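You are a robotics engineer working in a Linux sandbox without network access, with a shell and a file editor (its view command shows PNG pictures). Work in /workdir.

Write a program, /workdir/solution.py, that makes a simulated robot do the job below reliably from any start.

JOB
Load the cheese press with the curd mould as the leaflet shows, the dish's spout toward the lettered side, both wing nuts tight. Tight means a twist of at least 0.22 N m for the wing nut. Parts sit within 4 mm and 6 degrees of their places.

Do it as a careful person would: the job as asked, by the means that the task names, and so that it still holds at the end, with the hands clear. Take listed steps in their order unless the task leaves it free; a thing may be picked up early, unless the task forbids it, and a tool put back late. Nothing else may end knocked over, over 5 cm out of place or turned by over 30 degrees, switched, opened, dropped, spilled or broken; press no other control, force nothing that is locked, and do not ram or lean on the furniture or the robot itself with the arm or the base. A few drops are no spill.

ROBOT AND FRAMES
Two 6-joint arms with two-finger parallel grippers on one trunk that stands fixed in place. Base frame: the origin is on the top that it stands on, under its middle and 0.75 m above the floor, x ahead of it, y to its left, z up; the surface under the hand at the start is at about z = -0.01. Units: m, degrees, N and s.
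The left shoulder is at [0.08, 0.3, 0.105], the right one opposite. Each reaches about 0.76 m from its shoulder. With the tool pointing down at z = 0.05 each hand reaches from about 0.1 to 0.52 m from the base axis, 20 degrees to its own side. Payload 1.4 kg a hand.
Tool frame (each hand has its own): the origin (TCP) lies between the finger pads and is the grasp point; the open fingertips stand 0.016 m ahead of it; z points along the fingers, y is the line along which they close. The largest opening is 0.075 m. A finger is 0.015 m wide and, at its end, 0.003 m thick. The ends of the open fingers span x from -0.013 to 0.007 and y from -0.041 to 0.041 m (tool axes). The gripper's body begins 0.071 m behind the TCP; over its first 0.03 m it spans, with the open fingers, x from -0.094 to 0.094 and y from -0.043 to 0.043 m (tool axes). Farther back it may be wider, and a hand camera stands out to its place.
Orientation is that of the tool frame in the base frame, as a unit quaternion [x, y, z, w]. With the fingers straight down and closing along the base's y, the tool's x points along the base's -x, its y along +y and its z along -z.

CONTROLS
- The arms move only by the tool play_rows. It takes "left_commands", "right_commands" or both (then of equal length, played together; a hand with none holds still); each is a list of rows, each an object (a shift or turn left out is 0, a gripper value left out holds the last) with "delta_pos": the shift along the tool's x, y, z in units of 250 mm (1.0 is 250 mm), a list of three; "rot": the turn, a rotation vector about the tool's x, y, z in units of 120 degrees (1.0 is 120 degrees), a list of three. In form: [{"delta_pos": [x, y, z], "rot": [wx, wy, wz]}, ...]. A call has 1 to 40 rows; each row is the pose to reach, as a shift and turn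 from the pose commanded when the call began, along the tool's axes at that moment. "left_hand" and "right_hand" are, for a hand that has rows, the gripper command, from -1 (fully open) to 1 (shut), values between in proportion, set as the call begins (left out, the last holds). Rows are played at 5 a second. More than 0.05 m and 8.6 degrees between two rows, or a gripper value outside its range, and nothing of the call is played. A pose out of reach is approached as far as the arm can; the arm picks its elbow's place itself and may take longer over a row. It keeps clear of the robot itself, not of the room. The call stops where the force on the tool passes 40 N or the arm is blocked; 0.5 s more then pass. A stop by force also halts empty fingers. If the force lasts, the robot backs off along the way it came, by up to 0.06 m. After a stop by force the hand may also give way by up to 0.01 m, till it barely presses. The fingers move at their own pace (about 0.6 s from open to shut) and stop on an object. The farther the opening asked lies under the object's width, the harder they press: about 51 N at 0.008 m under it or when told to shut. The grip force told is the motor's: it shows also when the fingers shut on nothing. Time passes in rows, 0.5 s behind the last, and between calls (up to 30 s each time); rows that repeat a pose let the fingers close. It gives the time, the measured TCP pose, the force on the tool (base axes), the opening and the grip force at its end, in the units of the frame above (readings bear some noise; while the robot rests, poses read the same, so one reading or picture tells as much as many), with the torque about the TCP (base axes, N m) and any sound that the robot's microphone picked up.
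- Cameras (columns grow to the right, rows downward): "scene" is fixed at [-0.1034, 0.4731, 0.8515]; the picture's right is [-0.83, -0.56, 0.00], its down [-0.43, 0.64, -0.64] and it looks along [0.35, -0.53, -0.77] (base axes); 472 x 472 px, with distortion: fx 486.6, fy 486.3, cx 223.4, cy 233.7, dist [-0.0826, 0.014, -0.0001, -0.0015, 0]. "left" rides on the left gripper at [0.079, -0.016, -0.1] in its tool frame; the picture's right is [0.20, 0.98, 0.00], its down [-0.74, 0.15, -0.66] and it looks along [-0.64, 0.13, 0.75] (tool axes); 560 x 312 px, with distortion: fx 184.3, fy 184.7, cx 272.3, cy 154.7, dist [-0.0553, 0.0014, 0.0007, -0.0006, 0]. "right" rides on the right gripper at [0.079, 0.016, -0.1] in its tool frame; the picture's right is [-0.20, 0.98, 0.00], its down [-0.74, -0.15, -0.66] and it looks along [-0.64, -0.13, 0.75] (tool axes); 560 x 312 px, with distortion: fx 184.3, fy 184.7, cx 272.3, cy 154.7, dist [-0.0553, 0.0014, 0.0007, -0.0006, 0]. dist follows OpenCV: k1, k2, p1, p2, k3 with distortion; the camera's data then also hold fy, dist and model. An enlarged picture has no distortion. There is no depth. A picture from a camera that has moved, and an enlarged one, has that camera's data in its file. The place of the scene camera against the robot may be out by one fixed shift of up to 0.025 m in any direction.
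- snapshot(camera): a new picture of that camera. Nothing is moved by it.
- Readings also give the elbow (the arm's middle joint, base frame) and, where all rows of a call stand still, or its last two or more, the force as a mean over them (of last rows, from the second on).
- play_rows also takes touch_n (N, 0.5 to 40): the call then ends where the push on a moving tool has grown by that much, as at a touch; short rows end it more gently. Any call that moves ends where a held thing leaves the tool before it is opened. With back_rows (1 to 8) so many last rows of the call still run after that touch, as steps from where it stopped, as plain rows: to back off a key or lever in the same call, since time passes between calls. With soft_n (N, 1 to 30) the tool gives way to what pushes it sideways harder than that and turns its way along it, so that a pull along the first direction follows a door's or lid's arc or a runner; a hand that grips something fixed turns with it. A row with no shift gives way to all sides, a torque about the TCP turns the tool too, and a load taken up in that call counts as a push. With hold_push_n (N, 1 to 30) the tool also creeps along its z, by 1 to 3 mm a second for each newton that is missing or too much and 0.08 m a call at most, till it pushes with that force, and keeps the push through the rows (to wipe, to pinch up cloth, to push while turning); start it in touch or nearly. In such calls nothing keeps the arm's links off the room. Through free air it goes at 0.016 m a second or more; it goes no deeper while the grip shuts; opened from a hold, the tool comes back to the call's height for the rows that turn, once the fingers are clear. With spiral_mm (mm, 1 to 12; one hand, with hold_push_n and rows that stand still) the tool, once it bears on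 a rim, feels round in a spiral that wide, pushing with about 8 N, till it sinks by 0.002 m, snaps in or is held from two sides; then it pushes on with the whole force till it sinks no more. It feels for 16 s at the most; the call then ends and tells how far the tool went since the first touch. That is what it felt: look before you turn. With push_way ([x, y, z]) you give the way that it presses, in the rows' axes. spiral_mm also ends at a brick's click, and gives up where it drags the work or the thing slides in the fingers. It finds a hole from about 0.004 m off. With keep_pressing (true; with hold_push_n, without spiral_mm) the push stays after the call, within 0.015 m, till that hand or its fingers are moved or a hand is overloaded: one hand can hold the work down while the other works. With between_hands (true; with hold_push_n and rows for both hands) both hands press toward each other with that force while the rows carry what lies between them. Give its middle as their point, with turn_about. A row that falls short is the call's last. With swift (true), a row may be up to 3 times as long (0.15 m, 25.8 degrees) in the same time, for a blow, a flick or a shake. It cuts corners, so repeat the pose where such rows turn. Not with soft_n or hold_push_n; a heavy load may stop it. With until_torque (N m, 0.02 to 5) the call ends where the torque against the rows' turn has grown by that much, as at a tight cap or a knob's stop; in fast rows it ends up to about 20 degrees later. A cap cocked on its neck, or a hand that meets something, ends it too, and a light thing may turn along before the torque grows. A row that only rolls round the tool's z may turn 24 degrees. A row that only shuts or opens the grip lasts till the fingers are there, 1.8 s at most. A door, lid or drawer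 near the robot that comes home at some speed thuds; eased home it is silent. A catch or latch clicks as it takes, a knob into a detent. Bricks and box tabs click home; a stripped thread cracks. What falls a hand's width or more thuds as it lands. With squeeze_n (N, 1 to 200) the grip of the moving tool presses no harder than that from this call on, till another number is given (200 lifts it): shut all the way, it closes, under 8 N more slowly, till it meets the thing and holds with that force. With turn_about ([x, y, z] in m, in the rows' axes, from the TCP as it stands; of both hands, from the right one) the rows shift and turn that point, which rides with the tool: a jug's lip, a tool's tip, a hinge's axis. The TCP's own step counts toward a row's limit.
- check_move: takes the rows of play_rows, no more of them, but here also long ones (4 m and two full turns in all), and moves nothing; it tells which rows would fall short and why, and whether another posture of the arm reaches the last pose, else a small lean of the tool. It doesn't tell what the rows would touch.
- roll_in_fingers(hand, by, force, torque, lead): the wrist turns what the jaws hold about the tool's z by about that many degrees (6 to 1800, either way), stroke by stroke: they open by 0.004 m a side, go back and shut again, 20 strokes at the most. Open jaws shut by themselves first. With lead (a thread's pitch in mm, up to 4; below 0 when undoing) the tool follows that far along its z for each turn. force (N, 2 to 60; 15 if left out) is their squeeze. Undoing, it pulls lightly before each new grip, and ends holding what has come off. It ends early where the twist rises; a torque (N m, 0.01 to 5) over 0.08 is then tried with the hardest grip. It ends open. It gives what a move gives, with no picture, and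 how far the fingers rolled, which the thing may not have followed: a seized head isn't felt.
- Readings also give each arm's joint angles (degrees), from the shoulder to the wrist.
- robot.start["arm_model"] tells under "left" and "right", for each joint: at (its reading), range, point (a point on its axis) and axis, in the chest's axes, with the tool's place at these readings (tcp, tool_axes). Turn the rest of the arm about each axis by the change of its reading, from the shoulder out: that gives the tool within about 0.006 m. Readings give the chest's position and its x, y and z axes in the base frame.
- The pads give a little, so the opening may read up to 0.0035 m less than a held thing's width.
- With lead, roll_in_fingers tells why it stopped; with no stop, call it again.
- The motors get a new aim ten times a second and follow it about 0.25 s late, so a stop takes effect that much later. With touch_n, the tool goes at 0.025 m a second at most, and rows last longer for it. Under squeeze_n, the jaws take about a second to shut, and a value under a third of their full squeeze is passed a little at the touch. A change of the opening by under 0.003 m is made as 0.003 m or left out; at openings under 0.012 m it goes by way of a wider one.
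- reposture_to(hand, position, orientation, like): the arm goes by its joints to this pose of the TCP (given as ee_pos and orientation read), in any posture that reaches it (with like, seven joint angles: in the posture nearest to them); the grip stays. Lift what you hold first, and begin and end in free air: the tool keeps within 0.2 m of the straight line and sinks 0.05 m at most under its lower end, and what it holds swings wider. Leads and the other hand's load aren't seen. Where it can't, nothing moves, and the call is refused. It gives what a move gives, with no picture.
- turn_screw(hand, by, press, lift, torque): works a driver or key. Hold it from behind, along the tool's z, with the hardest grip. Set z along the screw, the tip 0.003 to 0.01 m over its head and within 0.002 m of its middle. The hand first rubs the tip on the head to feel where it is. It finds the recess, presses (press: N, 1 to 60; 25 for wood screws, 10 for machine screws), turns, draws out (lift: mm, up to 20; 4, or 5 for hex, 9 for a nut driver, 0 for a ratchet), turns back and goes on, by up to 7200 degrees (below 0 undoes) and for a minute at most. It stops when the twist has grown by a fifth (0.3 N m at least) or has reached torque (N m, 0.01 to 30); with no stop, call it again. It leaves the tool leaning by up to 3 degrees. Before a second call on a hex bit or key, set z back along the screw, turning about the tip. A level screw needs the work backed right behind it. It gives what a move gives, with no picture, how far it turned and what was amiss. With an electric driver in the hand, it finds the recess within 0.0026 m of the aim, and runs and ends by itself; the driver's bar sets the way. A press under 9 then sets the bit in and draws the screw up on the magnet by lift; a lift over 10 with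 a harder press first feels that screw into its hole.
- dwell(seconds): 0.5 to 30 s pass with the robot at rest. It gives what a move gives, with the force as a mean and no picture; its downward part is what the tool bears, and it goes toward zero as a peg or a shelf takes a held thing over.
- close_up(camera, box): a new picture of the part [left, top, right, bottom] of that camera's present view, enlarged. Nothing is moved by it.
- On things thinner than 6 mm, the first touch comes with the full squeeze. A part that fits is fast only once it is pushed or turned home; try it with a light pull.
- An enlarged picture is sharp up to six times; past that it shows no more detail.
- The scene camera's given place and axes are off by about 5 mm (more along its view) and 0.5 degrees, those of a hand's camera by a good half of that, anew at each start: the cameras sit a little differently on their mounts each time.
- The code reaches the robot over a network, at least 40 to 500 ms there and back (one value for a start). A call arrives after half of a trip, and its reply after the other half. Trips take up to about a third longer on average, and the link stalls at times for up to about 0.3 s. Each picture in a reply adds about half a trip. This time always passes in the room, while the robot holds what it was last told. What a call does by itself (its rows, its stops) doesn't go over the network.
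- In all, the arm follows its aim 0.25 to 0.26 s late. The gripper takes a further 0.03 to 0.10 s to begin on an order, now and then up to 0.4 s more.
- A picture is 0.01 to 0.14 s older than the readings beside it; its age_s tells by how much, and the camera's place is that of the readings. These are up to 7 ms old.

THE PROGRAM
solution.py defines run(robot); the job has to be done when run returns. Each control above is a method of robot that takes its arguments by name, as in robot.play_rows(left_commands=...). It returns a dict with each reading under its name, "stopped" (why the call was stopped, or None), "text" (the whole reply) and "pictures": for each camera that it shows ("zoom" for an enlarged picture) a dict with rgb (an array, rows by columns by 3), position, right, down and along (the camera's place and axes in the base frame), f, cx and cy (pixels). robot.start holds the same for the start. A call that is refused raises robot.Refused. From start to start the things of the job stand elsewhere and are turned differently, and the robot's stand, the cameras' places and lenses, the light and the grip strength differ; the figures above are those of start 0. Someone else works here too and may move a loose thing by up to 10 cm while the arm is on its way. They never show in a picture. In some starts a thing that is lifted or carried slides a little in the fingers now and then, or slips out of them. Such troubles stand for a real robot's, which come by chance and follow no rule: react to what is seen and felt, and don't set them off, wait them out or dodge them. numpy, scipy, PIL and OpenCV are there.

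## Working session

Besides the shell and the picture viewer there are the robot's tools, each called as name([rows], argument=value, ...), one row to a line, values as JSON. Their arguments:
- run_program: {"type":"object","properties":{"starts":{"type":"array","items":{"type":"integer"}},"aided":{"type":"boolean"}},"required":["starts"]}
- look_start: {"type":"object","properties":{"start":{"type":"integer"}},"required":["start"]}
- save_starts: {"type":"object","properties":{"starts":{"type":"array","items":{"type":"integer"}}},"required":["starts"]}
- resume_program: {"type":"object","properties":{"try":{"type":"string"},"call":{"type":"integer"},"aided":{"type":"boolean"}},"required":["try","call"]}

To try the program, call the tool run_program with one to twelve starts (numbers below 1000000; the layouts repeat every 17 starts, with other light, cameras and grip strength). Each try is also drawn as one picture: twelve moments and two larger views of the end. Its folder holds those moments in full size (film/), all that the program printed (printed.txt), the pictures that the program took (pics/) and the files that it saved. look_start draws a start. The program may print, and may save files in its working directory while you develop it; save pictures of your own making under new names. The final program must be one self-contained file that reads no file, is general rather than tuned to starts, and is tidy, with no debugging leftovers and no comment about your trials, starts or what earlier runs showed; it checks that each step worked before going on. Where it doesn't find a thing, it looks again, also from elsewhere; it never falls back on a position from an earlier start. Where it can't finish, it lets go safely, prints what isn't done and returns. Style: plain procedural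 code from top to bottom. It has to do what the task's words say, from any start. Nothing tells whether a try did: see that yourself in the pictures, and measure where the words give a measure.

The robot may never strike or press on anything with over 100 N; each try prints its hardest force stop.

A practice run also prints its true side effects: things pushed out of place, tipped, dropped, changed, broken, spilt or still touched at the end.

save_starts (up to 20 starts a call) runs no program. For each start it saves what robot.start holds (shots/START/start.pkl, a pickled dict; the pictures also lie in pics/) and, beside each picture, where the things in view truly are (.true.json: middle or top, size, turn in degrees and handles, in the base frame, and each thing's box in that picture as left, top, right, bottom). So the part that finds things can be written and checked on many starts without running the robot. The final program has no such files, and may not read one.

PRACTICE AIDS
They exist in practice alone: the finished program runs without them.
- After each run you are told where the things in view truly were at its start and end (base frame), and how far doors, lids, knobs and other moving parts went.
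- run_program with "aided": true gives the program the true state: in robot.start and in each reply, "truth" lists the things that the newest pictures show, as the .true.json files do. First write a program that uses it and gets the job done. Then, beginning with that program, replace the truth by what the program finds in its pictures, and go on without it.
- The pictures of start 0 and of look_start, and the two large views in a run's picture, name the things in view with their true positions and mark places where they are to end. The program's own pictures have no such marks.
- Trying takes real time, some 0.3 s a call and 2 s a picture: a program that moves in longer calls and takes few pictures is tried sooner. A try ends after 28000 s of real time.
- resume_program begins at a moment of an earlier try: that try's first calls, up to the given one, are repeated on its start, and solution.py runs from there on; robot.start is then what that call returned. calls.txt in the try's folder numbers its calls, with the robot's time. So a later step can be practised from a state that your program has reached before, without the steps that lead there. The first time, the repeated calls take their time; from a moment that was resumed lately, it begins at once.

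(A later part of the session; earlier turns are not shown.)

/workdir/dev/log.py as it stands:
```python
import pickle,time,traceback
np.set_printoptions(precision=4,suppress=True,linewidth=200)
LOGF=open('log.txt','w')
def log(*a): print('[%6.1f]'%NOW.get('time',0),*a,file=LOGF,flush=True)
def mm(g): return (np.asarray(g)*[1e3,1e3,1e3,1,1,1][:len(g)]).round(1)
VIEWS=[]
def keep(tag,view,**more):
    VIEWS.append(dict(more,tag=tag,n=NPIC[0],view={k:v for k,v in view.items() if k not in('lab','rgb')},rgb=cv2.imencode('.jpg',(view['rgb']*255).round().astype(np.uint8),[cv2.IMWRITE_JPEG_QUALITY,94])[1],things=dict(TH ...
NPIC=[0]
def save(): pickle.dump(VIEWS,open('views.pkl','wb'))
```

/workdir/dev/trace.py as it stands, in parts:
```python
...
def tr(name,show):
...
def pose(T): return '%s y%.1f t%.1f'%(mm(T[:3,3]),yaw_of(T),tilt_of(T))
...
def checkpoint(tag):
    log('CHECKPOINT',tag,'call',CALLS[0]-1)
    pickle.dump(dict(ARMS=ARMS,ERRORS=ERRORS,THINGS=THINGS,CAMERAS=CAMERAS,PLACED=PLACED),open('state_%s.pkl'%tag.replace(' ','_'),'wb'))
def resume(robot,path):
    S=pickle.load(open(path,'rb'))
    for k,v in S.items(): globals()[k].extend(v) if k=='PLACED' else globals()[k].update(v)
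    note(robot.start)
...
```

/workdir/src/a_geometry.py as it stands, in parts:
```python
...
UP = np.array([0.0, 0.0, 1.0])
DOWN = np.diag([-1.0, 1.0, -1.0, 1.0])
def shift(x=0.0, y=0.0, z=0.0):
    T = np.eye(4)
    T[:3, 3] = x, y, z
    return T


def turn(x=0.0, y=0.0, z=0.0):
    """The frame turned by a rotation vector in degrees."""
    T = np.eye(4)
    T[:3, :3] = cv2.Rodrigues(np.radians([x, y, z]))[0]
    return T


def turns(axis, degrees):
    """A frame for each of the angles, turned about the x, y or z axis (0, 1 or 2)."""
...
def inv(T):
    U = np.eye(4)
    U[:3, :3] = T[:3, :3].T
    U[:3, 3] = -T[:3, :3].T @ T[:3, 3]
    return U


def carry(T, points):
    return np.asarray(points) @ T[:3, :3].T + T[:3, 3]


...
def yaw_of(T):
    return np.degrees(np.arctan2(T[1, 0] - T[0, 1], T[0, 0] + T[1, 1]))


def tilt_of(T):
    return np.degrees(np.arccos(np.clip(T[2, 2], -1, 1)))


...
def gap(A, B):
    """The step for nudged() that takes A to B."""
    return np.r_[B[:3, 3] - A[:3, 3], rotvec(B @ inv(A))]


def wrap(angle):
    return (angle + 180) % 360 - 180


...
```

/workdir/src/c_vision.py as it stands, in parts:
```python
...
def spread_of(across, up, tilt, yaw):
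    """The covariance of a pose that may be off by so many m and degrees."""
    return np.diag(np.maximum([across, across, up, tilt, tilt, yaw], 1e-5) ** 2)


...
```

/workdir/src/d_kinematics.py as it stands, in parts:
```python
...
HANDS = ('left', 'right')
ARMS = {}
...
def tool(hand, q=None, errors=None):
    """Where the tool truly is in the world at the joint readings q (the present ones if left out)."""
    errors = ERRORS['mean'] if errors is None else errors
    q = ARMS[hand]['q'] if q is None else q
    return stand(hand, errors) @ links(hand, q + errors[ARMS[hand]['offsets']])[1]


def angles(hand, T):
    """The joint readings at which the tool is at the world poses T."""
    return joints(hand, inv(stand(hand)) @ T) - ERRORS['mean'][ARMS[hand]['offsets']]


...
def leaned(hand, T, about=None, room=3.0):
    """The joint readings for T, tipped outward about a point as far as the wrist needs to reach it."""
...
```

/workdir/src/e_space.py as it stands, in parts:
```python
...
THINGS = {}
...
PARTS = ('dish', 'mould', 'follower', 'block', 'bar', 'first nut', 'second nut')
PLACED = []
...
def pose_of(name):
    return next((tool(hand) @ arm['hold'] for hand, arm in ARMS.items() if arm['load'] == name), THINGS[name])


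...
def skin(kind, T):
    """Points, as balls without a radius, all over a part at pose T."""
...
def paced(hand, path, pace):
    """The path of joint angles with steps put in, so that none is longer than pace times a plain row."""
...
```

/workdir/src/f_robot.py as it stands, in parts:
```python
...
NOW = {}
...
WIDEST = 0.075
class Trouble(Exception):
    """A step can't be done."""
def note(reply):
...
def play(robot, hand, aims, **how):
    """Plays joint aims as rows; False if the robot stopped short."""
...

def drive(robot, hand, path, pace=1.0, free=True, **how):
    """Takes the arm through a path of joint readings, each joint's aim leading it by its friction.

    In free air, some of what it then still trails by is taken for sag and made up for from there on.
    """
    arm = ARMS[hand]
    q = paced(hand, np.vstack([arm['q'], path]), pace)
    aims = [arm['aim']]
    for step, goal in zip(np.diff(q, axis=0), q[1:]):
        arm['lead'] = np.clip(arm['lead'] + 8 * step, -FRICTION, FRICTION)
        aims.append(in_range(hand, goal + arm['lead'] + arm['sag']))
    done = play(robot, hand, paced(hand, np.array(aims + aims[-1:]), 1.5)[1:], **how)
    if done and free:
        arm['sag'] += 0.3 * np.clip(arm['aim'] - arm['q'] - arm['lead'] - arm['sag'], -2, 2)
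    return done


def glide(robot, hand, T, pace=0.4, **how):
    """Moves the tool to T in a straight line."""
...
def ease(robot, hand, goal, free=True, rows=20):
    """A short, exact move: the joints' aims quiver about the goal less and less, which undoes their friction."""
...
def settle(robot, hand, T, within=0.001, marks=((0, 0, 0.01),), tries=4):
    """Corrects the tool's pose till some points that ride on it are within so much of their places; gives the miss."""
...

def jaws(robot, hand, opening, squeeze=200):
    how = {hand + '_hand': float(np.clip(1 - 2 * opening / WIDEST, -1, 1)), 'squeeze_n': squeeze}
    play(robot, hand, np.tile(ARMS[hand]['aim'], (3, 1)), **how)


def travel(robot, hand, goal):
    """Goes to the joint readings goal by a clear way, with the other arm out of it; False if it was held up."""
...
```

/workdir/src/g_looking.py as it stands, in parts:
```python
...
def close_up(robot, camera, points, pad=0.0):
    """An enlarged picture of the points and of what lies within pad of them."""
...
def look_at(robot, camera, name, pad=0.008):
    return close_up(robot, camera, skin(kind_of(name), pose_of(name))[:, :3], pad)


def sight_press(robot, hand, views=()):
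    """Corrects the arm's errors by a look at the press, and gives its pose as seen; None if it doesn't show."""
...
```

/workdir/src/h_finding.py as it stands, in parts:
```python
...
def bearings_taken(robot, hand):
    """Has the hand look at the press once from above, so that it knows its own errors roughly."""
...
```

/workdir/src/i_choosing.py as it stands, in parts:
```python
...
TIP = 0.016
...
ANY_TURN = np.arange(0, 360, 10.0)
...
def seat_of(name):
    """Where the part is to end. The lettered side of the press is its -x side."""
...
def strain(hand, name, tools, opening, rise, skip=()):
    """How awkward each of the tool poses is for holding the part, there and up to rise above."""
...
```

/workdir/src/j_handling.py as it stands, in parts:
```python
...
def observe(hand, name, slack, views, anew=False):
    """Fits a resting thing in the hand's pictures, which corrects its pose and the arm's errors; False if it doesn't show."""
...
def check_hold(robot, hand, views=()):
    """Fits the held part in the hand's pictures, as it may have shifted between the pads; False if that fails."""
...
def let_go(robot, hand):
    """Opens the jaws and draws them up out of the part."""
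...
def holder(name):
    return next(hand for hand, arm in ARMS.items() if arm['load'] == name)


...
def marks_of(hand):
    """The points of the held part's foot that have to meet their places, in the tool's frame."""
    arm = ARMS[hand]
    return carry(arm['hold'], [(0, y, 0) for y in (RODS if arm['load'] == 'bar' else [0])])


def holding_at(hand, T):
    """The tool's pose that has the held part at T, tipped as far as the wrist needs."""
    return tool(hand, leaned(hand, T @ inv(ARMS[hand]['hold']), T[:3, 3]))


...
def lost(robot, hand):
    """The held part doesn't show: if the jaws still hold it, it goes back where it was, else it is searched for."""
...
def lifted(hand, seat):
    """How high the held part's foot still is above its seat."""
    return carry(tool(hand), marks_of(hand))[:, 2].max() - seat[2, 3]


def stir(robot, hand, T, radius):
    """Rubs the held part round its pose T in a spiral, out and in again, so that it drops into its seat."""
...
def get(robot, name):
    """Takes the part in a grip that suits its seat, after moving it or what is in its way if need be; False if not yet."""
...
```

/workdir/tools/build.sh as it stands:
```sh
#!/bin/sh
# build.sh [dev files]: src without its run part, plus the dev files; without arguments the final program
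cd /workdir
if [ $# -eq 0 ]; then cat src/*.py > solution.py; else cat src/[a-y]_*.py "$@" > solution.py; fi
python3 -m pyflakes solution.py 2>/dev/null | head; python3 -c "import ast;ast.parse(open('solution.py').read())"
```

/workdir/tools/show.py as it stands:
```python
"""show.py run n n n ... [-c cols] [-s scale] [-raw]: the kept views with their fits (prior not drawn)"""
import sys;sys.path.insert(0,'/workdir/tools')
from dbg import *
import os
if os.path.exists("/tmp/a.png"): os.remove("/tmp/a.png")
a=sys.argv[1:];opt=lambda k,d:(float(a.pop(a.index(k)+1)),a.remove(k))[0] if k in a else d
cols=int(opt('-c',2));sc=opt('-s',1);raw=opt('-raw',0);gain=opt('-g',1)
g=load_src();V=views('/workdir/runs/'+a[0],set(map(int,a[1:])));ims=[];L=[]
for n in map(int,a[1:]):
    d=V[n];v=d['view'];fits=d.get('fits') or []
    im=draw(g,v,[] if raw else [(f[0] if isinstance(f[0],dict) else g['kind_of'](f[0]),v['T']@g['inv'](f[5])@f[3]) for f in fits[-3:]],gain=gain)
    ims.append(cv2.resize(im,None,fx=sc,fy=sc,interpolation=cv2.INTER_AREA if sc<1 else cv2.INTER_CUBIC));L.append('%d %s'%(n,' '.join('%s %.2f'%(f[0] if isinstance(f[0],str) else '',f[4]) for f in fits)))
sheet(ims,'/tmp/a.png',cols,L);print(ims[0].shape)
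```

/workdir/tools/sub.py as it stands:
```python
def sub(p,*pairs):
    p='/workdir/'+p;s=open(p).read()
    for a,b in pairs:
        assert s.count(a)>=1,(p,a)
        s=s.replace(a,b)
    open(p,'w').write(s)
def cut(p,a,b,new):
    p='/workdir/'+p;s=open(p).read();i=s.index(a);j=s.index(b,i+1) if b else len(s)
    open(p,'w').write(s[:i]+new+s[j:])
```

View /tmp/a.png

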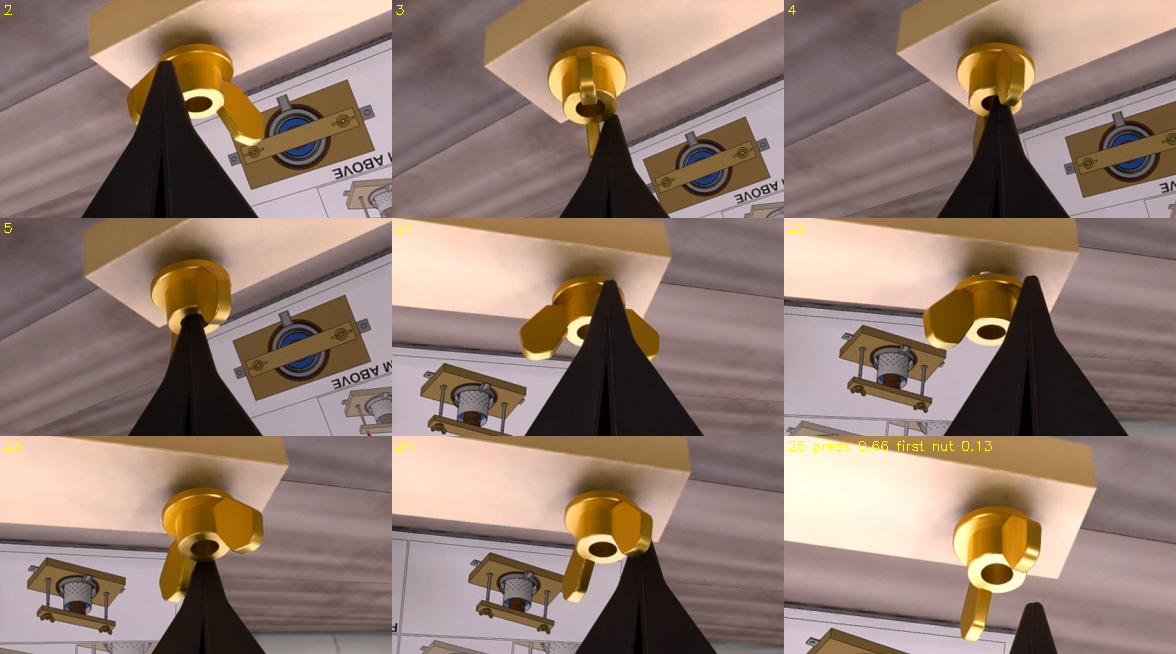

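```bash
cd /workdir
python3 - <<'EOF'
import sys;sys.path.insert(0,'/workdir/tools')
from sub import *
sub('src/f_robot.py',("""def drive(robot, hand, path, pace=1.0, free=True, **how):
    \"\"\"Takes the arm through a path of joint readings, each joint's aim leading it by its friction.

    In free air, some of what it then still trails by is taken for sag and made up for from there on.
    \"\"\"
    arm = ARMS[hand]
    q = paced(hand, np.vstack([arm['q'], path]), pace)
    aims = [arm['aim']]
""","""def drive(robot, hand, path, pace=1.0, free=True, wait=0, **how):
    \"\"\"Takes the arm through a path of joint readings after wait rows, each joint's aim leading it by its friction.

    In free air, some of what it then still trails by is taken for sag and made up for from there on.
    \"\"\"
    arm = ARMS[hand]
    q = paced(hand, np.vstack([arm['q'], path]), pace)
    aims = [arm['aim']] * (1 + wait)
"""),
("""def jaws(robot, hand, opening, squeeze=200):
    how = {hand + '_hand': float(np.clip(1 - 2 * opening / WIDEST, -1, 1)), 'squeeze_n': squeeze}
    play(robot, hand, np.tile(ARMS[hand]['aim'], (3, 1)), **how)
""","""def jaws_at(hand, opening):
    return {hand + '_hand': float(np.clip(1 - 2 * opening / WIDEST, -1, 1))}


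def jaws(robot, hand, opening):
    play(robot, hand, np.tile(ARMS[hand]['aim'], (3, 1)), **jaws_at(hand, opening))
"""))
EOF
cat > src/k_screwing.py <<'EOF'


# ---------------------------------------------------------------- the wing nuts

PITCH = 0.00125
BITE = 0.0016  # how far a nut drops over its rod's end before the thread takes
CLEAR_OF_WINGS = 0.06


def sight_rod(robot, hand):
    """Looks at the held nut, its rod and the press; False if the nut is gone."""
    name = ARMS[hand]['load']
    rod = carry(seat_of(name), [(0, 0, 0), (0, 0, -0.01)])
    views = [close_up(robot, hand, np.vstack([rod, skin('nut', pose_of(name))[:, :3]]), 0.008)]
    if not check_hold(robot, hand, views):
        return False
    sight_press(robot, hand, views)
    return True


def start_thread(robot, name):
    """Sets the held nut on its rod and turns it till a light pull doesn't take it off; False if it got lost."""
    hand, swings = holder(name), np.arange(25, -25.1, -5)
    arm = ARMS[hand]
    tools = seat_of(name) @ turns(2, ANY_TURN[:, None] + swings[::5]) @ inv(arm['hold'])
    middle = seat_of(name) @ turn(z=ANY_TURN[np.argmin(np.minimum(strain(hand, name, tools, arm['release'], 0.004), 50).sum(1))])
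    goal = middle @ turn(z=swings[0])
    travel(robot, hand, angles(hand, holding_at(hand, shift(z=0.03) @ goal)))
    for attempt in range(4):
        for look, rise in enumerate((0.012, 0.003, 0.003, 0.003, 0.003)):
            if not sight_rod(robot, hand):
                lost(robot, hand)
                return False
            T = holding_at(hand, shift(z=rise) @ goal)
            if look and np.linalg.norm(gap(shift(z=rise) @ goal, pose_of(name))[:3] * (1, 1, 0.4)) < 0.0006 + 0.0002 * look:
                break
            settle(robot, hand, T, 0.0007 if look else 0.002, marks_of(hand), 3)
        ease(robot, hand, angles(hand, holding_at(hand, shift(z=-0.005) @ goal)), free=False)
        if attempt or lifted(hand, goal) > -BITE / 2:
            stir(robot, hand, shift(z=-0.006) @ goal, 0.002 + 0.001 * attempt)
        drive(robot, hand, [angles(hand, holding_at(hand, shift(z=-0.006) @ middle @ turn(z=a))) for a in swings], free=False)
        down = lifted(hand, goal)
        ease(robot, hand, angles(hand, holding_at(hand, shift(z=0.005) @ middle @ turn(z=swings[-1]))), free=False)
        if lifted(hand, goal) < down + 0.003:
            let_go(robot, hand)
            return True
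        glide(robot, hand, holding_at(hand, shift(z=0.02) @ goal))
    raise Trouble(f'the {name} does not take on its thread')


def on_rod(robot, hand, name, press_too=False):
    """Finds how the nut sits on its rod; False if it doesn't show there."""
    views = [look_at(robot, hand, name, 0.012)]
    if press_too:
        sight_press(robot, hand, views)
    for slack in (spread_of(0.0002, 0.0005, 0.3, 5), spread_of(0.0005, 0.002, 0.3, 90)):
        THINGS[name] = shift(*seat_of(name)[:2, 3], THINGS[name][2, 3]) @ turn(z=yaw_of(THINGS[name]))
        if observe(hand, name, slack, views, anew=slack[5, 5] > 100):
            return True
    return False


def best_stroke(name):
    """The hand that turns the nut most easily, and its tool's pose against the nut's foot in the middle of a stroke."""
    leans, found = np.arange(-35, 36, 5.0), []
    grip = turns(2, ANY_TURN)[:, None] @ shift(z=0.0065) @ DOWN @ turns(1, leans) @ shift(z=-TIP)
    for hand in HANDS:
        tools = shift(*THINGS[name][:3, 3]) @ turns(2, np.array([55, 0, -50.0]))[:, None, None] @ grip
        total = strain(hand, name, tools, CLEAR_OF_WINGS, 0.003, ['bar', 'press']).max(0) + (leans / 25) ** 2
        found.append((total.min(), hand, grip[np.unravel_index(np.argmin(total), total.shape)]))
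    return min(found, key=lambda choice: choice[0])[1:]


def screw_down(robot, name, degrees, torque):
    """Turns the nut down in quarter turns, by its hub and its wings' ends in turn, by so much or till it takes that twist.

    Gives how far it was turned.
    """
    hand, grip = best_stroke(name)

    def at(angle, rise=0.0):
        return leaned(hand, shift(*THINGS[name][:3, 3] + rise * UP) @ turn(z=angle) @ grip, THINGS[name][:3, 3], 2.0)

    def swung():
        return yaw_of(tool(hand) @ inv(grip))

    def swing(to, step, rise=0.0):
        return [at(a, rise) for a in np.linspace(swung(), to, int(abs(to - swung()) / step) + 2)[1:]]

    bearings_taken(robot, hand)
    jaws(robot, hand, CLEAR_OF_WINGS)
    travel(robot, hand, at(0, 0.035))
    if not on_rod(robot, hand, name, True):
        raise Trouble(f'the {name} is not on its rod')
    turned, rise = 0.0, 0.025
    while turned < degrees - 10:
        first = (yaw_of(THINGS[name]) + 35) % 90 - 35
        drive(robot, hand, swing(first, 7, rise), 1.45)
        if rise:
            glide(robot, hand, tool(hand, at(first)), 0.25)
        settle(robot, hand, tool(hand, at(first)), 0.003, tries=2)
        before, rise = swung(), 0.0
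        done = drive(robot, hand, swing(max(-45, first - degrees + turned), 7, -0.001), 1.45, free=False, wait=5,
                     until_torque=torque, **jaws_at(hand, 0))
        log('## stroke',turned,W(hand))
        was, stroke = yaw_of(THINGS[name]), before - swung()
        THINGS[name] = THINGS[name] @ shift(z=-PITCH * stroke / 360) @ turn(z=-stroke)
        jaws(robot, hand, CLEAR_OF_WINGS)
        if not on_rod(robot, hand, name):
            raise Trouble(f'the {name} is not on its rod')
        turned += stroke + wrap(2 * (was - stroke - yaw_of(THINGS[name]))) / 2
        if not done:
            break
    glide(robot, hand, shift(z=0.04) @ tool(hand))
    return turned
EOF
cat > dev/nlib.py <<'EOF'
def nut_truth():
    return [(t['yaw'],t['tilt'],t['foot_top_z'][0]) for t in NOW.get('truth') or [] if t['name']=='wing nut' and t['centre'][2]>.05]
def W(h): return 'F%s M%s o%.1f'%(np.round(NOW[h+'_contact_force']),np.round(NOW[h+'_wrist_torque'],2),ARMS[h]['opening']*1e3)
tr('on_rod',lambda r,robot,h,n,*a:'%s %s %s'%(r,pose(inv(THINGS['press'])@THINGS[n]),nut_truth()))
tr('start_thread',lambda r,robot,n:'%s'%r)
tr('screw_down',lambda r,robot,n,*a:'%s %.0f'%(n,r))
tr('best_stroke',lambda r,n:'%s b%.0f'%(r[0],tilt_of(r[1]@DOWN)))
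EOF
cat > dev/n5.py <<'EOF'
def curve(robot,name,limit):
    hand,grip=best_stroke(name)
    def at(angle, rise=0.0):
        return leaned(hand, shift(*THINGS[name][:3, 3] + rise * UP) @ turn(z=angle) @ grip, THINGS[name][:3, 3], 2.0)
    def swung(): return yaw_of(tool(hand) @ inv(grip))
    travel(robot,hand,at(0,.035))
    on_rod(robot,hand,name,True)
    glide(robot,hand,tool(hand,at(0)),.3)
    for k in range(10):
        if not on_rod(robot,hand,name): raise Trouble('x')
        start=(yaw_of(THINGS[name])+35)%90-35
        drive(robot,hand,[at(a) for a in np.linspace(swung(),start,14)],1.45)
        jaws(robot,hand,0)
        y0=swung();out=[]
        for a in np.arange(start-8,-50,-8):
            drive(robot,hand,[at(a,-.001)],1.0,free=False)
            out.append('%.0f/%.1f:%.2f'%(start-a,y0-swung(),NOW[hand+'_wrist_torque'][2]))
            hard=NOW[hand+'_wrist_torque'][2]>limit
            if hard: break
        log('## curve',ARMS[hand]['opening'],' '.join(out),W(hand))
        if hard:
            note(robot.dwell(seconds=10));log('## after 10 s %.1f'%(y0-swung()),W(hand))
        THINGS[name]=THINGS[name]@turn(z=swung()-y0)
        jaws(robot,hand,.06)
        if hard: break
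    glide(robot,hand,shift(z=.04)@tool(hand),.4)
    on_rod(robot,hand,name,True)
def run(robot):
    try:
        resume(robot,'/workdir/runs/016_start3/state_bar.pkl')
        for a in ARMS.values(): a.setdefault('shunned',[]);a.setdefault('halt',None)
        for name,deg in zip(PARTS[5:],(2130,2130-180)):
            while not (get(robot,name) and start_thread(robot,name)): pass
            PLACED.append(name)
            screw_down(robot,name,deg-50,.3)
        checkpoint('down')
        curve(robot,PARTS[6],.6)
        curve(robot,PARTS[5],.6)
        checkpoint('tight')
        curve(robot,PARTS[6],2)
    except Exception: log(traceback.format_exc())
    save()
EOF
tools/build.sh dev/log.py dev/trace.py dev/nlib.py dev/n5.py
```

```text
(no output)
```

resume_program(try="016_start3", call=190, aided=true)

```text
start 3: the program ran to its end; ended at 1920 s after 661 calls; force stops 0; side effects: none; picture: runs/022_start3/film.png
truly, at the start (base frame, m): whey dish middle [0.345, 0.063, 0.008], turned -79.0 degrees; curd mould middle [0.397, -0.259, 0.038], turned -1.0 degrees; follower plate middle [0.423, -0.554, 0.012], turned -107.0 degrees; pressure block middle [0.381, -0.451, 0.023], turned 60.0 degrees; press bar middle [0.029, -0.546, 0.007], turned -89.0 degrees; wing nut middle [0.367, -0.7, 0.01], turned 50.0 degrees; wing nut middle [0.182, -0.682, 0.01], turned 103.0 degrees
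truly, at the end (base frame, m): whey dish middle [0.253, -0.287, 0.036], turned -90.0 degrees; curd mould middle [0.269, -0.288, 0.069], turned 107.0 degrees; follower plate middle [0.269, -0.287, 0.097], turned -106.0 degrees; pressure block middle [0.269, -0.286, 0.116], turned 132.0 degrees; press bar middle [0.27, -0.288, 0.151], turned 91.0 degrees; wing nut middle [0.27, -0.383, 0.168], turned -47.0 degrees; wing nut middle [0.269, -0.192, 0.175], turned -164.0 degrees; cheese press leaflet middle [0.627, -0.33, 0.131], turned -90.0 degrees
```

```bash
cd /workdir && grep -E "## [ca]|STOP|SOUND|Error|line|best_grip|CHECK|start_thread|screw_down|best_stroke|ease|stir" runs/022_start3/log.txt | uniq | cut -c1-250; grep -E "on_rod|## stroke" runs/022_start3/log.txt | awk 'NR%13==0'| cut -c1-150;  grep on_rod runs/022_start3/log.txt | tail -4
```

```text
[ 449.9] best_grip first nut 1.8 right b15
[ 542.6]  ease right miss [ 0.3 -0.6  3.5  0.5 -0.6 -0.2] F[-0. -0.  1.]
[ 551.3]  ease right miss [ 1.3 -1.3 -5.9 -0.4  0.5 -0.3] F[-0. -1. -6.]
[ 555.6] start_thread True
[ 555.6]  best_stroke right b20
[ 618.4]  note STOP stopped in row 8 (right hand): the held thing left the tool; the commanded pose is now the measured one | time: 618.4 left_ee_pos: [-0.1569, 0.556, 0.2351] left_orientation: [0.892, -0.417, -0.162, -0.07] left_contact_force: [1.4,
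[ 624.8] screw_down first nut 328
[ 624.8] best_grip second nut 3.0 right b20
[ 734.2]  ease right miss [-0.1 -0.3  3.9 -0.3 -0.6 -0.2] F[-0.  1.  2.]
[ 742.9]  ease right miss [-0.3 -2.3 -5.6 -0.1  0.9 -0.3] F[ 0. -0. -3.]
[ 747.6] start_thread True
[ 747.6]  best_stroke right b20
[1071.3] screw_down second nut 1913
[1071.3] CHECKPOINT down call 213
[1071.3] best_stroke right b15
[1100.7] ## curve 0.0138 8/7.3:0.04 16/15.4:0.05 24/23.8:0.11 32/31.6:0.07 40/39.6:0.09 48/47.9:0.09 56/55.5:0.06 64/63.6:0.07 72/71.5:0.11 F[-2. -0.  0.] M[-0.04  0.09  0.11] o13.8
[1128.2] ## curve 0.0138 8/7.2:0.06 16/15.3:0.10 24/23.5:0.10 32/31.2:0.07 40/39.1:0.07 48/47.3:0.11 56/55.0:0.06 64/62.9:0.04 72/71.6:0.05 80/79.0:0.08 88/87.2:0.07 F[-3. -1.  1.] M[ 0.   -0.24  0.07] o13.8
[1139.0] ## curve 0.0138 8/7.2:0.09 F[-1. -2.  7.] M[0.06 0.13 0.09] o13.8
[1169.7] ## curve 0.0138 8/7.7:0.10 16/16.0:0.08 24/24.0:0.10 32/31.9:0.07 40/39.9:0.11 48/47.6:0.09 56/55.6:0.09 64/63.7:0.08 72/71.7:0.08 80/80.1:0.08 88/88.1:0.10 96/95.8:0.05 F[-3. -1. -1.] M[ 0.1  -0.12  0.05] o13.8
[1180.6] note STOP stopped in row 3 (right hand): the held thing left the tool; the commanded pose is now the measured one | time: 1180.6 left_ee_pos: [-0.1562, 0.5566, 0.2353] left_orientation: [0.891, -0.418, -0.163, -0.072] left_contact_force: [0.
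[1198.5] ## curve 0.0138 8/7.6:0.00 16/16.1:0.09 24/23.5:0.07 32/31.5:0.08 40/39.4:0.07 48/47.5:0.06 56/55.3:0.04 64/63.3:0.07 72/71.6:0.09 80/79.8:0.06 88/87.5:0.06 F[-4. -3. -2.] M[0.12 0.03 0.06] o13.8
[1228.1] ## curve 0.0138 8/7.6:0.07 16/15.3:0.09 24/23.6:0.05 32/31.6:0.07 40/39.7:0.11 48/47.5:0.07 56/55.2:0.09 64/63.3:0.11 72/71.3:0.09 80/79.6:0.10 88/87.4:0.12 96/95.3:0.12 F[-2. -0. -1.] M[0.08 0.19 0.12] o13.8
[1237.0]  note STOP stopped in row 1 (right hand): the held thing left the tool; the commanded pose is now the measured one | time: 1237.0 left_ee_pos: [-0.156, 0.5568, 0.2353] left_orientation: [0.891, -0.418, -0.163, -0.072] left_contact_force: [-0
[1258.0] ## curve 0.0138 8/7.8:0.05 16/15.9:0.07 24/24.1:0.10 32/31.9:0.07 40/40.0:0.10 48/48.4:0.10 56/55.4:0.12 64/63.6:0.08 72/71.7:0.09 80/79.9:0.09 88/88.1:0.08 96/95.5:0.07 F[-3. -1.  0.] M[0.12 0.   0.07] o13.8
[1286.4] ## curve 0.0138 8/7.8:0.08 16/16.3:0.07 24/23.7:0.07 32/31.9:0.07 40/39.6:0.07 48/47.7:0.10 56/55.7:0.12 64/63.8:0.09 72/71.7:0.10 80/79.8:0.07 88/87.5:0.07 96/95.7:0.12 F[-3. -2. -0.] M[ 0.19 -0.07  0.12] o13.8
[1313.3] ## curve 0.014 8/7.3:0.07 16/15.9:0.11 24/23.9:0.09 32/32.0:0.05 40/39.7:0.09 48/47.5:0.08 56/55.6:0.11 64/64.0:0.11 72/72.3:0.13 80/80.2:0.11 88/88.0:0.08 F[-3. -0. -1.] M[ 0.1  -0.01  0.08] o14.0
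[1340.9] ## curve 0.0418 8/7.6:0.09 16/15.4:0.08 24/23.9:0.11 32/31.4:0.10 40/39.5:0.11 48/47.8:0.09 56/55.2:0.08 64/63.9:0.11 72/71.3:0.06 80/79.8:0.07 88/87.6:0.09 F[-3. -0. -0.] M[0.04 0.05 0.09] o41.8
[1344.8] best_stroke right b20
[1383.8] ## curve 0.0138 8/7.2:0.07 16/15.3:0.07 24/23.3:0.05 32/31.2:0.10 40/39.0:0.09 48/47.3:0.07 56/55.2:0.12 64/63.3:0.13 72/71.4:0.07 80/79.1:0.10 88/87.4:0.07 F[-1. -3.  1.] M[0.1  0.03 0.07] o13.8
[1412.6] ## curve 0.0138 8/8.0:0.08 16/15.7:0.09 24/23.8:0.11 32/31.4:0.11 40/39.5:0.08 48/47.3:0.09 56/55.6:0.08 64/63.5:0.11 72/71.3:0.09 80/79.5:0.07 88/87.5:0.11 96/95.2:0.11 F[-2. -3.  0.] M[-0.01 -0.1   0.11] o13.8
[1439.7] ## curve 0.014 8/7.4:0.03 16/15.4:0.08 24/23.7:0.11 32/31.5:0.09 40/39.4:0.08 48/47.0:0.09 56/54.9:0.12 64/62.9:0.10 72/70.7:0.11 80/78.7:0.11 88/86.7:0.18 F[-3. -3. -1.] M[ 0.05 -0.08  0.18] o14.0
[1470.0] ## curve 0.014 8/7.6:0.15 16/14.4:0.31 24/22.5:0.31 32/30.5:0.28 40/37.8:0.39 48/46.3:0.35 56/53.8:0.38 64/61.7:0.38 72/69.6:0.41 80/77.2:0.55 88/84.7:0.53 96/93.2:0.45 F[-0. -4. -2.] M[0.28 0.15 0.45] o14.0
[1498.1] ## curve 0.0032 8/6.8:0.21 16/14.9:0.18 24/22.1:0.24 32/29.6:0.35 40/37.0:0.31 48/44.6:0.39 56/51.6:0.51 64/59.2:0.57 72/67.7:0.46 80/75.5:0.48 88/83.2:0.49 F[-6. -4. -1.] M[ 0.25 -0.11  0.49] o3.2
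[1527.3] ## curve 0.0032 8/5.1:0.41 16/13.1:0.46 24/20.1:0.58 32/29.5:0.39 40/39.7:-0.44 48/48.3:-0.02 56/58.6:-0.38 64/66.5:-0.37 72/73.1:-0.01 80/79.3:0.29 88/87.5:0.31 96/94.9:0.39 F[ 3. -5. -4.] M[0.28 0.03 0.39] o3.2
[1543.8] note STOP stopped in row 3 (right hand): the held thing left the tool; the commanded pose is now the measured one | time: 1543.8 left_ee_pos: [-0.1559, 0.5569, 0.2353] left_orientation: [0.891, -0.418, -0.163, -0.072] left_contact_force: [0.
[1558.5] ## curve 0.0148 8/5.4:0.47 16/13.5:0.41 24/22.6:0.19 32/32.2:-0.06 40/41.1:0.02 48/46.5:0.17 56/54.6:0.24 64/61.4:0.41 72/69.6:0.40 80/78.0:0.38 88/86.2:0.29 96/94.5:0.27 F[-1. -4. -2.] M[ 0.08 -0.03  0.27] o14.8
[1574.8] note STOP stopped in row 3 (right hand): the held thing left the tool; the commanded pose is now the measured one | time: 1574.8 left_ee_pos: [-0.1559, 0.5569, 0.2353] left_orientation: [0.891, -0.418, -0.163, -0.072] left_contact_force: [0.
[1587.6] ## curve 0.0036 8/4.5:0.56 16/13.1:0.46 24/22.6:0.21 32/32.2:-0.06 40/42.3:-0.40 48/50.9:-0.37 56/57.3:-0.08 64/63.6:0.26 72/71.6:0.23 80/79.2:0.37 88/86.6:0.53 F[ 2. -6. -4.] M[0.2  0.07 0.53] o3.6
[1603.8] ## curve 0.0144 8/6.2:0.17 16/13.4:0.37 24/20.9:0.46 32/29.3:0.38 F[-2. -4. -0.] M[0.03 0.   0.38] o14.4
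[1614.6] ## curve 0.0416 8/4.3:0.66 F[ 4. -1.  3.] M[-0.04  0.16  0.66] o41.6
[1625.6] ## after 10 s 7.4 F[2. 1. 3.] M[0.02 0.01 0.11] o41.4
[1629.7] CHECKPOINT tight call 512
[1629.7] best_stroke right b15
[1670.1] ## curve 0.0142 8/6.9:0.22 16/15.9:0.05 24/23.7:0.08 32/29.7:0.34 40/36.5:0.58 48/43.5:0.66 56/51.4:0.71 64/59.2:0.84 72/66.9:0.88 80/74.3:0.90 88/81.9:0.98 F[-2. -1.  0.] M[0.26 0.3  0.98] o14.2
[1683.5] note STOP stopped in row 3 (right hand): the held thing left the tool; the commanded pose is now the measured one | time: 1683.5 left_ee_pos: [-0.1559, 0.5569, 0.2353] left_orientation: [0.891, -0.418, -0.163, -0.072] left_contact_force: [-0
[1703.7] ## curve 0.0062 8/9.4:-0.08 16/19.3:-0.39 24/26.7:-0.30 32/34.8:-0.37 40/42.6:-0.36 48/48.8:-0.09 56/54.1:0.33 64/61.1:0.53 72/68.0:0.50 80/75.8:0.54 88/83.6:0.57 96/91.8:0.55 F[-6.  5.  3.] M[-0.16  0.04  0.55] o6.2
[1716.5] ## curve 0.014 8/5.0:0.47 16/11.3:0.81 F[-3.  1. -0.] M[-0.33  0.12  0.81] o14.0
[1746.3] ## curve 0.0062 8/10.4:-0.09 16/17.0:-0.17 24/27.4:-0.55 32/35.6:-0.69 40/41.3:-0.20 48/45.6:0.40 56/52.0:0.65 64/59.6:0.68 72/66.8:0.73 80/75.0:0.73 88/83.5:0.74 96/90.9:0.74 F[-7.  0. -1.] M[ 0.22 -0.2   0.74] o6.2
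[1757.5] note STOP stopped in row 3 (right hand): the held thing left the tool; the commanded pose is now the measured one | time: 1757.5 left_ee_pos: [-0.1559, 0.5569, 0.2353] left_orientation: [0.891, -0.418, -0.163, -0.072] left_contact_force: [0.
[1778.1] ## curve 0.0068 8/12.7:-0.53 16/18.5:-0.37 24/26.2:-0.35 32/34.4:-0.39 40/40.6:-0.05 48/45.7:0.35 56/52.5:0.50 64/60.1:0.58 72/68.5:0.56 80/76.4:0.53 88/83.9:0.64 96/92.1:0.58 F[-6.  4. -0.] M[-0.06  0.05  0.58] o6.8
[1790.1] note STOP stopped in row 3 (right hand): the held thing left the tool; the commanded pose is now the measured one | time: 1790.1 left_ee_pos: [-0.1559, 0.5569, 0.2353] left_orientation: [0.891, -0.418, -0.163, -0.072] left_contact_force: [0.
[1810.6] ## curve 0.007 8/8.9:-0.09 16/18.2:-0.23 24/27.3:-0.49 32/33.0:0.02 40/37.9:0.37 48/44.7:0.57 56/52.5:0.65 64/59.5:0.73 72/67.5:0.64 80/75.5:0.71 88/83.6:0.67 96/90.9:0.63 F[-5.  2. -1.] M[ 0.11 -0.05  0.63] o7.0
[1821.4] note STOP stopped in row 3 (right hand): the held thing left the tool; the commanded pose is now the measured one | time: 1821.4 left_ee_pos: [-0.1559, 0.5569, 0.2353] left_orientation: [0.891, -0.418, -0.163, -0.072] left_contact_force: [0.
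[1841.9] ## curve 0.007 8/9.3:-0.13 16/18.5:-0.16 24/26.0:-0.27 32/30.6:0.30 40/36.8:0.52 48/44.9:0.58 56/52.1:0.61 64/60.1:0.64 72/67.4:0.66 80/75.6:0.73 88/83.1:0.65 96/91.4:0.62 F[-6.  2.  0.] M[ 0.05 -0.12  0.62] o7.0
[1852.9] ## curve 0.0138 8/5.1:0.46 F[-1.  0. -0.] M[-0.1   0.03  0.46] o13.8
[1883.6] ## curve 0.006 8/10.9:-0.37 16/14.8:0.27 24/21.7:0.43 32/29.3:0.49 40/36.6:0.50 48/44.5:0.60 56/52.0:0.68 64/59.4:0.71 72/67.5:0.75 80/74.9:0.71 88/83.4:0.76 96/91.4:0.73 F[-6.  1. -1.] M[ 0.21 -0.15  0.73] o6.0
[1914.0] ## curve 0.006 8/9.5:-0.25 16/17.0:-0.15 24/22.0:0.35 32/29.0:0.48 40/36.6:0.61 48/43.9:0.69 56/51.6:0.70 64/58.7:0.77 72/66.9:0.76 80/74.9:0.73 88/83.0:0.72 96/90.5:0.73 F[-5.  1.  1.] M[ 0.29 -0.12  0.73] o6.0
[ 764.4] ## stroke 0.0 F[-3. -1. -0.] M[0.03 0.09 0.08] o13.6
[ 841.1]  on_rod True [  0.  -95.  167.2] y-130.4 t0.1 [(-97.0, 0, 0.164), (-138.0, 0, 0.165)]
[ 919.8] ## stroke 988.1067396721124 F[-3. -2.  1.] M[0.19 0.03 0.05] o14.0
[ 988.1]  on_rod True [ -0.  -95.  164.2] y125.7 t0.1 [(123.0, 0, 0.161), (-138.0, 0, 0.165)]
[1066.2] ## stroke 1882.5485066240713 F[ 1. -3.  3.] M[0.15 0.05 0.08] o14.0
[1344.8] on_rod True [  0.1 -95.  162.1] y-40.2 t0.0 [(12.0, 0, 0.157), (-138.0, 0, 0.165)]
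[1639.0] on_rod True [ -0.  -95.1 162.1] y-41.1 t0.0 [(15.0, 0, 0.157), (150.0, 0, 0.164)]
[1844.2] on_rod True [ -0.  -95.  160.9] y-34.9 t0.1 [(-35.0, 0, 0.157), (-172.0, 0, 0.164)]
[1854.9] on_rod True [  0.  -95.  160.9] y-36.5 t0.0 [(-37.0, 0, 0.157), (-172.0, 0, 0.164)]
[1885.6] on_rod True [  0.  -95.  160.9] y-42.8 t0.0 [(-43.0, 0, 0.157), (-168.0, 0, 0.164)]
[1918.1] on_rod True [  0.1 -95.  159.3] y-47.9 t0.2 [(-47.0, 0, 0.157), (-164.0, 0, 0.164)]
```

```bash
cd /workdir && awk -F'[][]' '$2+0>555 && $2+0<625' runs/022_start3/log.txt | grep -E "on_rod|## stroke|fit_part|settle" | cut -c1-120; echo;  awk -F'[][]' '$2+0>1410 && $2+0<1720' runs/022_start3/log.txt | grep -E "on_rod" | cut -c1-120; grep "## stroke" runs/022_start3/log.txt | sed 's/.* o//' | tr '\n' ' '
```

```text
[ 560.9]    fit_part #11 first nut share 0.65 step [ 0.2 -0.2  0.1  0.2  0.1  4.5]
[ 560.9]  on_rod True [  0.   95.  169.1] y-170.9 t0.1 [(-170.0, 0, 0.166)]
[ 566.7]  settle right off 2.1 [ 1.   1.6  1.5 -0.1 -0.4  0.7]
[ 571.2] ## stroke 0.0 F[-1. -5. -0.] M[0.09 0.01 0.1 ] o13.8
[ 573.3]    fit_part #13 first nut share 0.62 step [-0.  -0.5 -0.2 -0.  -0.2  7.8]
[ 573.3]  on_rod True [ -0.   95.  168.8] y142.6 t0.1 [(143.0, 0, 0.166)]
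[ 578.4]  settle right off 2.0 [ 1.8 -0.4 -1.1 -0.4  0.5 -0.6]
[ 584.0] ## stroke 46.54010350453299 F[-2. -4.  2.] M[ 0.15 -0.09  0.07] o13.8
[ 586.1]    fit_part #14 first nut share 0.38 step [ 0.1 -0.2 -0.2  0.  -0.2 -2.3]
[ 586.1]  on_rod True [ -0.   95.  168.4] y44.2 t0.1 [(8.0, 0, 0.166)]
[ 590.9]  settle right off 0.8 [ 0.3 -0.7 -0.3 -0.1  0.1 -0.5]
[ 596.1] ## stroke 144.9269839116173 F[-2. -2. -1.] M[-0.04 -0.08  0.07] o13.8
[ 597.9]    fit_part #15 first nut share 0.63 step [ 0.  -0.2  0.1  0.1 -0.2  7.1]
[ 597.9]  on_rod True [ -0.   95.  168.1] y-36.4 t0.1 [(-36.0, 0, 0.165)]
[ 603.0]  settle right off 0.7 [ 0.6 -0.2 -0.4  0.  -0.1 -0.3]
[ 608.7] ## stroke 225.54540907406653 F[-2. -4.  0.] M[ 0.18 -0.06  0.08] o13.8
[ 610.7]    fit_part #16 first nut share 0.40 step [-0.1 -0.1  0.1 -0.  -0.   2.2]
[ 610.7]  on_rod True [ -0.   95.  167.8] y-131.6 t0.0 [(-174.0, 0, 0.165)]
[ 615.7]  settle right off 0.9 [ 0.8  0.1 -0.6  0.   0.1 -0.3]
[ 619.7] ## stroke 320.7419009911388 F[0. 0. 4.] M[ 0.06  0.15 -0.08] o13.8
[ 621.9]    fit_part #17 first nut share 0.64 step [-1.3  3.2  0.1  0.4  0.1  7.6]
[ 621.9]  on_rod True [  0.   95.  167.7] y-138.9 t0.1 [(-138.0, 0, 0.165)]

[1414.5] on_rod True [  0.   95.  168.4] y45.3 t0.0 [(12.0, 0, 0.157), (8.0, 0, 0.164)]
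[1441.5] on_rod True [  0.   95.  168.4] y-41.3 t0.0 [(12.0, 0, 0.157), (-31.0, 0, 0.164)]
[1472.1] on_rod True [ -0.   95.  168.4] y-135.5 t0.0 [(13.0, 0, 0.157), (-172.0, 0, 0.164)]
[1500.1] on_rod True [  0.   95.  168.4] y143.0 t0.1 [(13.0, 0, 0.157), (171.0, 0, 0.164)]
[1529.3] on_rod True [ -0.   95.  168.4] y46.8 t0.1 [(14.0, 0, 0.157), (171.0, 0, 0.164)]
[1560.5] on_rod True [  0.   95.  168.4] y-48.9 t0.1 [(14.0, 0, 0.157), (161.0, 0, 0.164)]
[1589.7] on_rod True [ -0.   95.  168.2] y-11.6 t0.4 [(15.0, 0, 0.157), (168.0, 0, 0.164)]
[1605.8] on_rod True [ -0.   95.  168.2] y-37.0 t0.1 [(15.0, 0, 0.157), (158.0, 0, 0.164)]
[1629.7] on_rod True [  0.   95.1 168.2] y-29.8 t0.1 [(15.0, 0, 0.157), (150.0, 0, 0.164)]
[1639.0] on_rod True [ -0.  -95.1 162.1] y-41.1 t0.0 [(15.0, 0, 0.157), (150.0, 0, 0.164)]
[1643.6] on_rod True [  0. -95. 162.] y-51.2 t0.0 [(15.0, 0, 0.157), (150.0, 0, 0.164)]
[1672.1] on_rod True [ -0.  -95.  161.5] y-36.4 t0.3 [(-37.0, 1, 0.157), (158.0, 0, 0.164)]
[1705.7] on_rod True [ -0.  -95.  161.3] y-32.9 t0.3 [(-33.0, 0, 0.157), (161.0, 0, 0.164)]
[1718.6] on_rod True [ -0.  -95.  161.3] y-38.8 t0.1 [(-39.0, 0, 0.157), (162.0, 0, 0.164)]
13.8 13.8 13.8 13.8 13.8 13.6 14.0 14.0 14.0 14.0 14.0 13.8 13.8 14.0 13.8 13.8 13.8 14.0 14.0 14.0 13.8 13.8 14.0 14.0 14.0 14.0 13.8 14.0 14.0 14.0 14.0 14.0 
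```

```bash
cd /workdir && for r in 020 021 022; do grep "jaws right 0.000" runs/${r}_start3/log.txt | head -7 | cut -c10-50 | tr '\n' '|'; echo; done;  awk -F'[][]' '$2+0>1071 && $2+0<1420' runs/022_start3/log.txt | grep -E "on_rod|fit_part" | cut -c1-120; sed -n '225,240p' runs/022_start3/calls.txt;python3 tools/show.py 022_start3 13 14 15 16 -c 2 -raw 1
```

```text
jaws right 0.000 -> 0.0146 50N call 5|jaws right 0.000 -> 0.0422 50N call 11|jaws right 0.000 -> 0.0146 50N call 17|jaws right 0.000 -> 0.0422 50N call 23|jaws right 0.000 -> 0.0148 50N call 29|jaws right 0.000 -> 0.0422 50N call 35|jaws right 0.000 -> 0.0148 50N call 41|
jaws right 0.000 -> 0.0000 39N call 6| jaws right 0.000 -> 0.0148 50N call 27|jaws right 0.000 -> 0.0000 39N call 49|jaws right 0.000 -> 0.0422 50N call 71|jaws right 0.000 -> 0.0148 50N call 80|jaws right 0.000 -> 0.0422 50N call 89|jaws right 0.000 -> 0.0148 51N call 98|
 jaws right 0.000 -> 0.0148 50N call 12| jaws right 0.000 -> 0.0226 50N call 75|jaws right 0.000 -> 0.0140 50N call 221|jaws right 0.000 -> 0.0138 50N call 234|jaws right 0.000 -> 0.0138 50N call 249|jaws right 0.000 -> 0.0138 50N call 255|jaws right 0.000 -> 0.0408 50N call 271|
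[1074.7]   fit_part #58 second nut share 0.60 step [ 0.  -0.4  0.5  0.1 -0.  -0.9]
[1074.7] on_rod True [  0.  -95.1 162.7] y22.9 t0.1 [(23.0, 0, 0.16), (-138.0, 0, 0.165)]
[1079.2]   fit_part #60 second nut share 0.61 step [-0.7 -1.3 -0.1 -0.1 -0.1 -0.4]
[1079.2] on_rod True [ -0.  -95.1 162.7] y22.7 t0.1 [(23.0, 0, 0.16), (-138.0, 0, 0.165)]
[1103.0]   fit_part #61 second nut share 0.63 step [-0.2 -0.4 -0.5 -0.4  0.   2.3]
[1103.0] on_rod True [ -0.  -95.  162.6] y-46.6 t0.1 [(-47.0, 0, 0.159), (-138.0, 0, 0.165)]
[1130.2]   fit_part #62 second nut share 0.32 step [ 0.4 -0.4 -1.1 -0.5  0.2 10. ]
[1130.2] on_rod True [  0.  -95.  162.5] y-124.4 t0.1 [(-86.0, 0, 0.159), (-138.0, 0, 0.165)]
[1142.7]   fit_part #63 second nut share 0.32 step [ 0.1  0.2  0.5  0.1 -0.2 -0.5]
[1142.7] on_rod True [ -0.  -95.  162.6] y-132.0 t0.1 [(-82.0, 0, 0.159), (-138.0, 0, 0.165)]
[1171.8]   fit_part #64 second nut share 0.65 step [-0.1  0.4 -0.2 -0.3 -0.2  3.6]
[1171.8] on_rod True [ -0.  -95.  162.5] y135.5 t0.1 [(136.0, 0, 0.159), (-138.0, 0, 0.165)]
[1200.9]   fit_part #65 second nut share 0.33 step [-0.2 -0.6 -0.7  0.1  0.   0.2]
[1200.9] on_rod True [ -0.  -95.  162.5] y48.3 t0.0 [(98.0, 0, 0.159), (-138.0, 0, 0.165)]
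[1230.1]   fit_part #66 second nut share 0.65 step [ 0.3  0.4 -0.1 -0.2 -0.2  3.5]
[1230.1] on_rod True [ -0.  -95.  162.5] y-43.8 t0.1 [(-43.0, 0, 0.158), (-138.0, 0, 0.165)]
[1259.8]   fit_part #67 second nut share 0.33 step [-0.1 -0.2 -0.5 -0.4  0.2  8.1]
[1259.8] on_rod True [  0.  -95.  162.5] y-132.1 t0.1 [(-90.0, 0, 0.158), (-138.0, 0, 0.165)]
[1288.4]   fit_part #68 second nut share 0.64 step [-0.   0.5 -0.1  0.2 -0.2  3.4]
[1288.4] on_rod True [ -0.  -95.  162.4] y135.4 t0.1 [(137.0, 0, 0.157), (-138.0, 0, 0.165)]
[1315.3]   fit_part #69 second nut share 0.33 step [ 0.3 -0.5 -0.3  0.3 -0.2 -6.8]
[1315.3] on_rod True [  0.  -95.  162.4] y41.6 t0.1 [(101.0, 0, 0.157), (-138.0, 0, 0.165)]
[1344.8]   fit_part #70 second nut share 0.27 step [ 1.6  0.2 -1.6 -0.1  0.5  6.2]
[1344.8] on_rod True [  0.1 -95.  162.1] y-40.2 t0.0 [(12.0, 0, 0.157), (-138.0, 0, 0.165)]
[1354.2]   fit_part #72 first nut share 0.66 step [ 0.5 -0.4  2.   0.2  0.1  1. ]
[1354.2] on_rod True [  0.1  95.  168.6] y-137.9 t0.1 [(12.0, 0, 0.157), (-138.0, 0, 0.165)]
[1358.9]   fit_part #74 first nut share 0.64 step [ 1.5 -1.4 -0.1 -0.1 -0.1 -0.5]
[1358.9] on_rod True [  0.1  94.9 168.5] y-138.1 t0.1 [(12.0, 0, 0.157), (-138.0, 0, 0.165)]
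[1385.9]   fit_part #75 first nut share 0.63 step [ 0.2 -0.8 -0.4 -0.  -0.1  7. ]
[1385.9] on_rod True [ -0.   95.  168.5] y141.6 t0.1 [(12.0, 0, 0.157), (142.0, 0, 0.165)]
[1414.5]   fit_part #76 first nut share 0.38 step [ 0.2 -0.  -0.6  0.   0.  -1.2]
[1414.5] on_rod True [  0.   95.  168.4] y45.3 t0.0 [(12.0, 0, 0.157), (8.0, 0, 0.164)]
225 555.6 s play_rows
226 557.8 s play_rows
227 560.9 s play_rows
228 561.4 s close_up
229 562.1 s close_up
230 564.3 s play_rows
231 566.7 s play_rows
232 571.2 s play_rows
233 573.3 s play_rows
234 573.9 s close_up
235 578.4 s play_rows
236 584.0 s play_rows
237 586.1 s play_rows
238 586.6 s close_up
239 590.9 s play_rows
240 596.1 s play_rows
(312, 560, 3)
```

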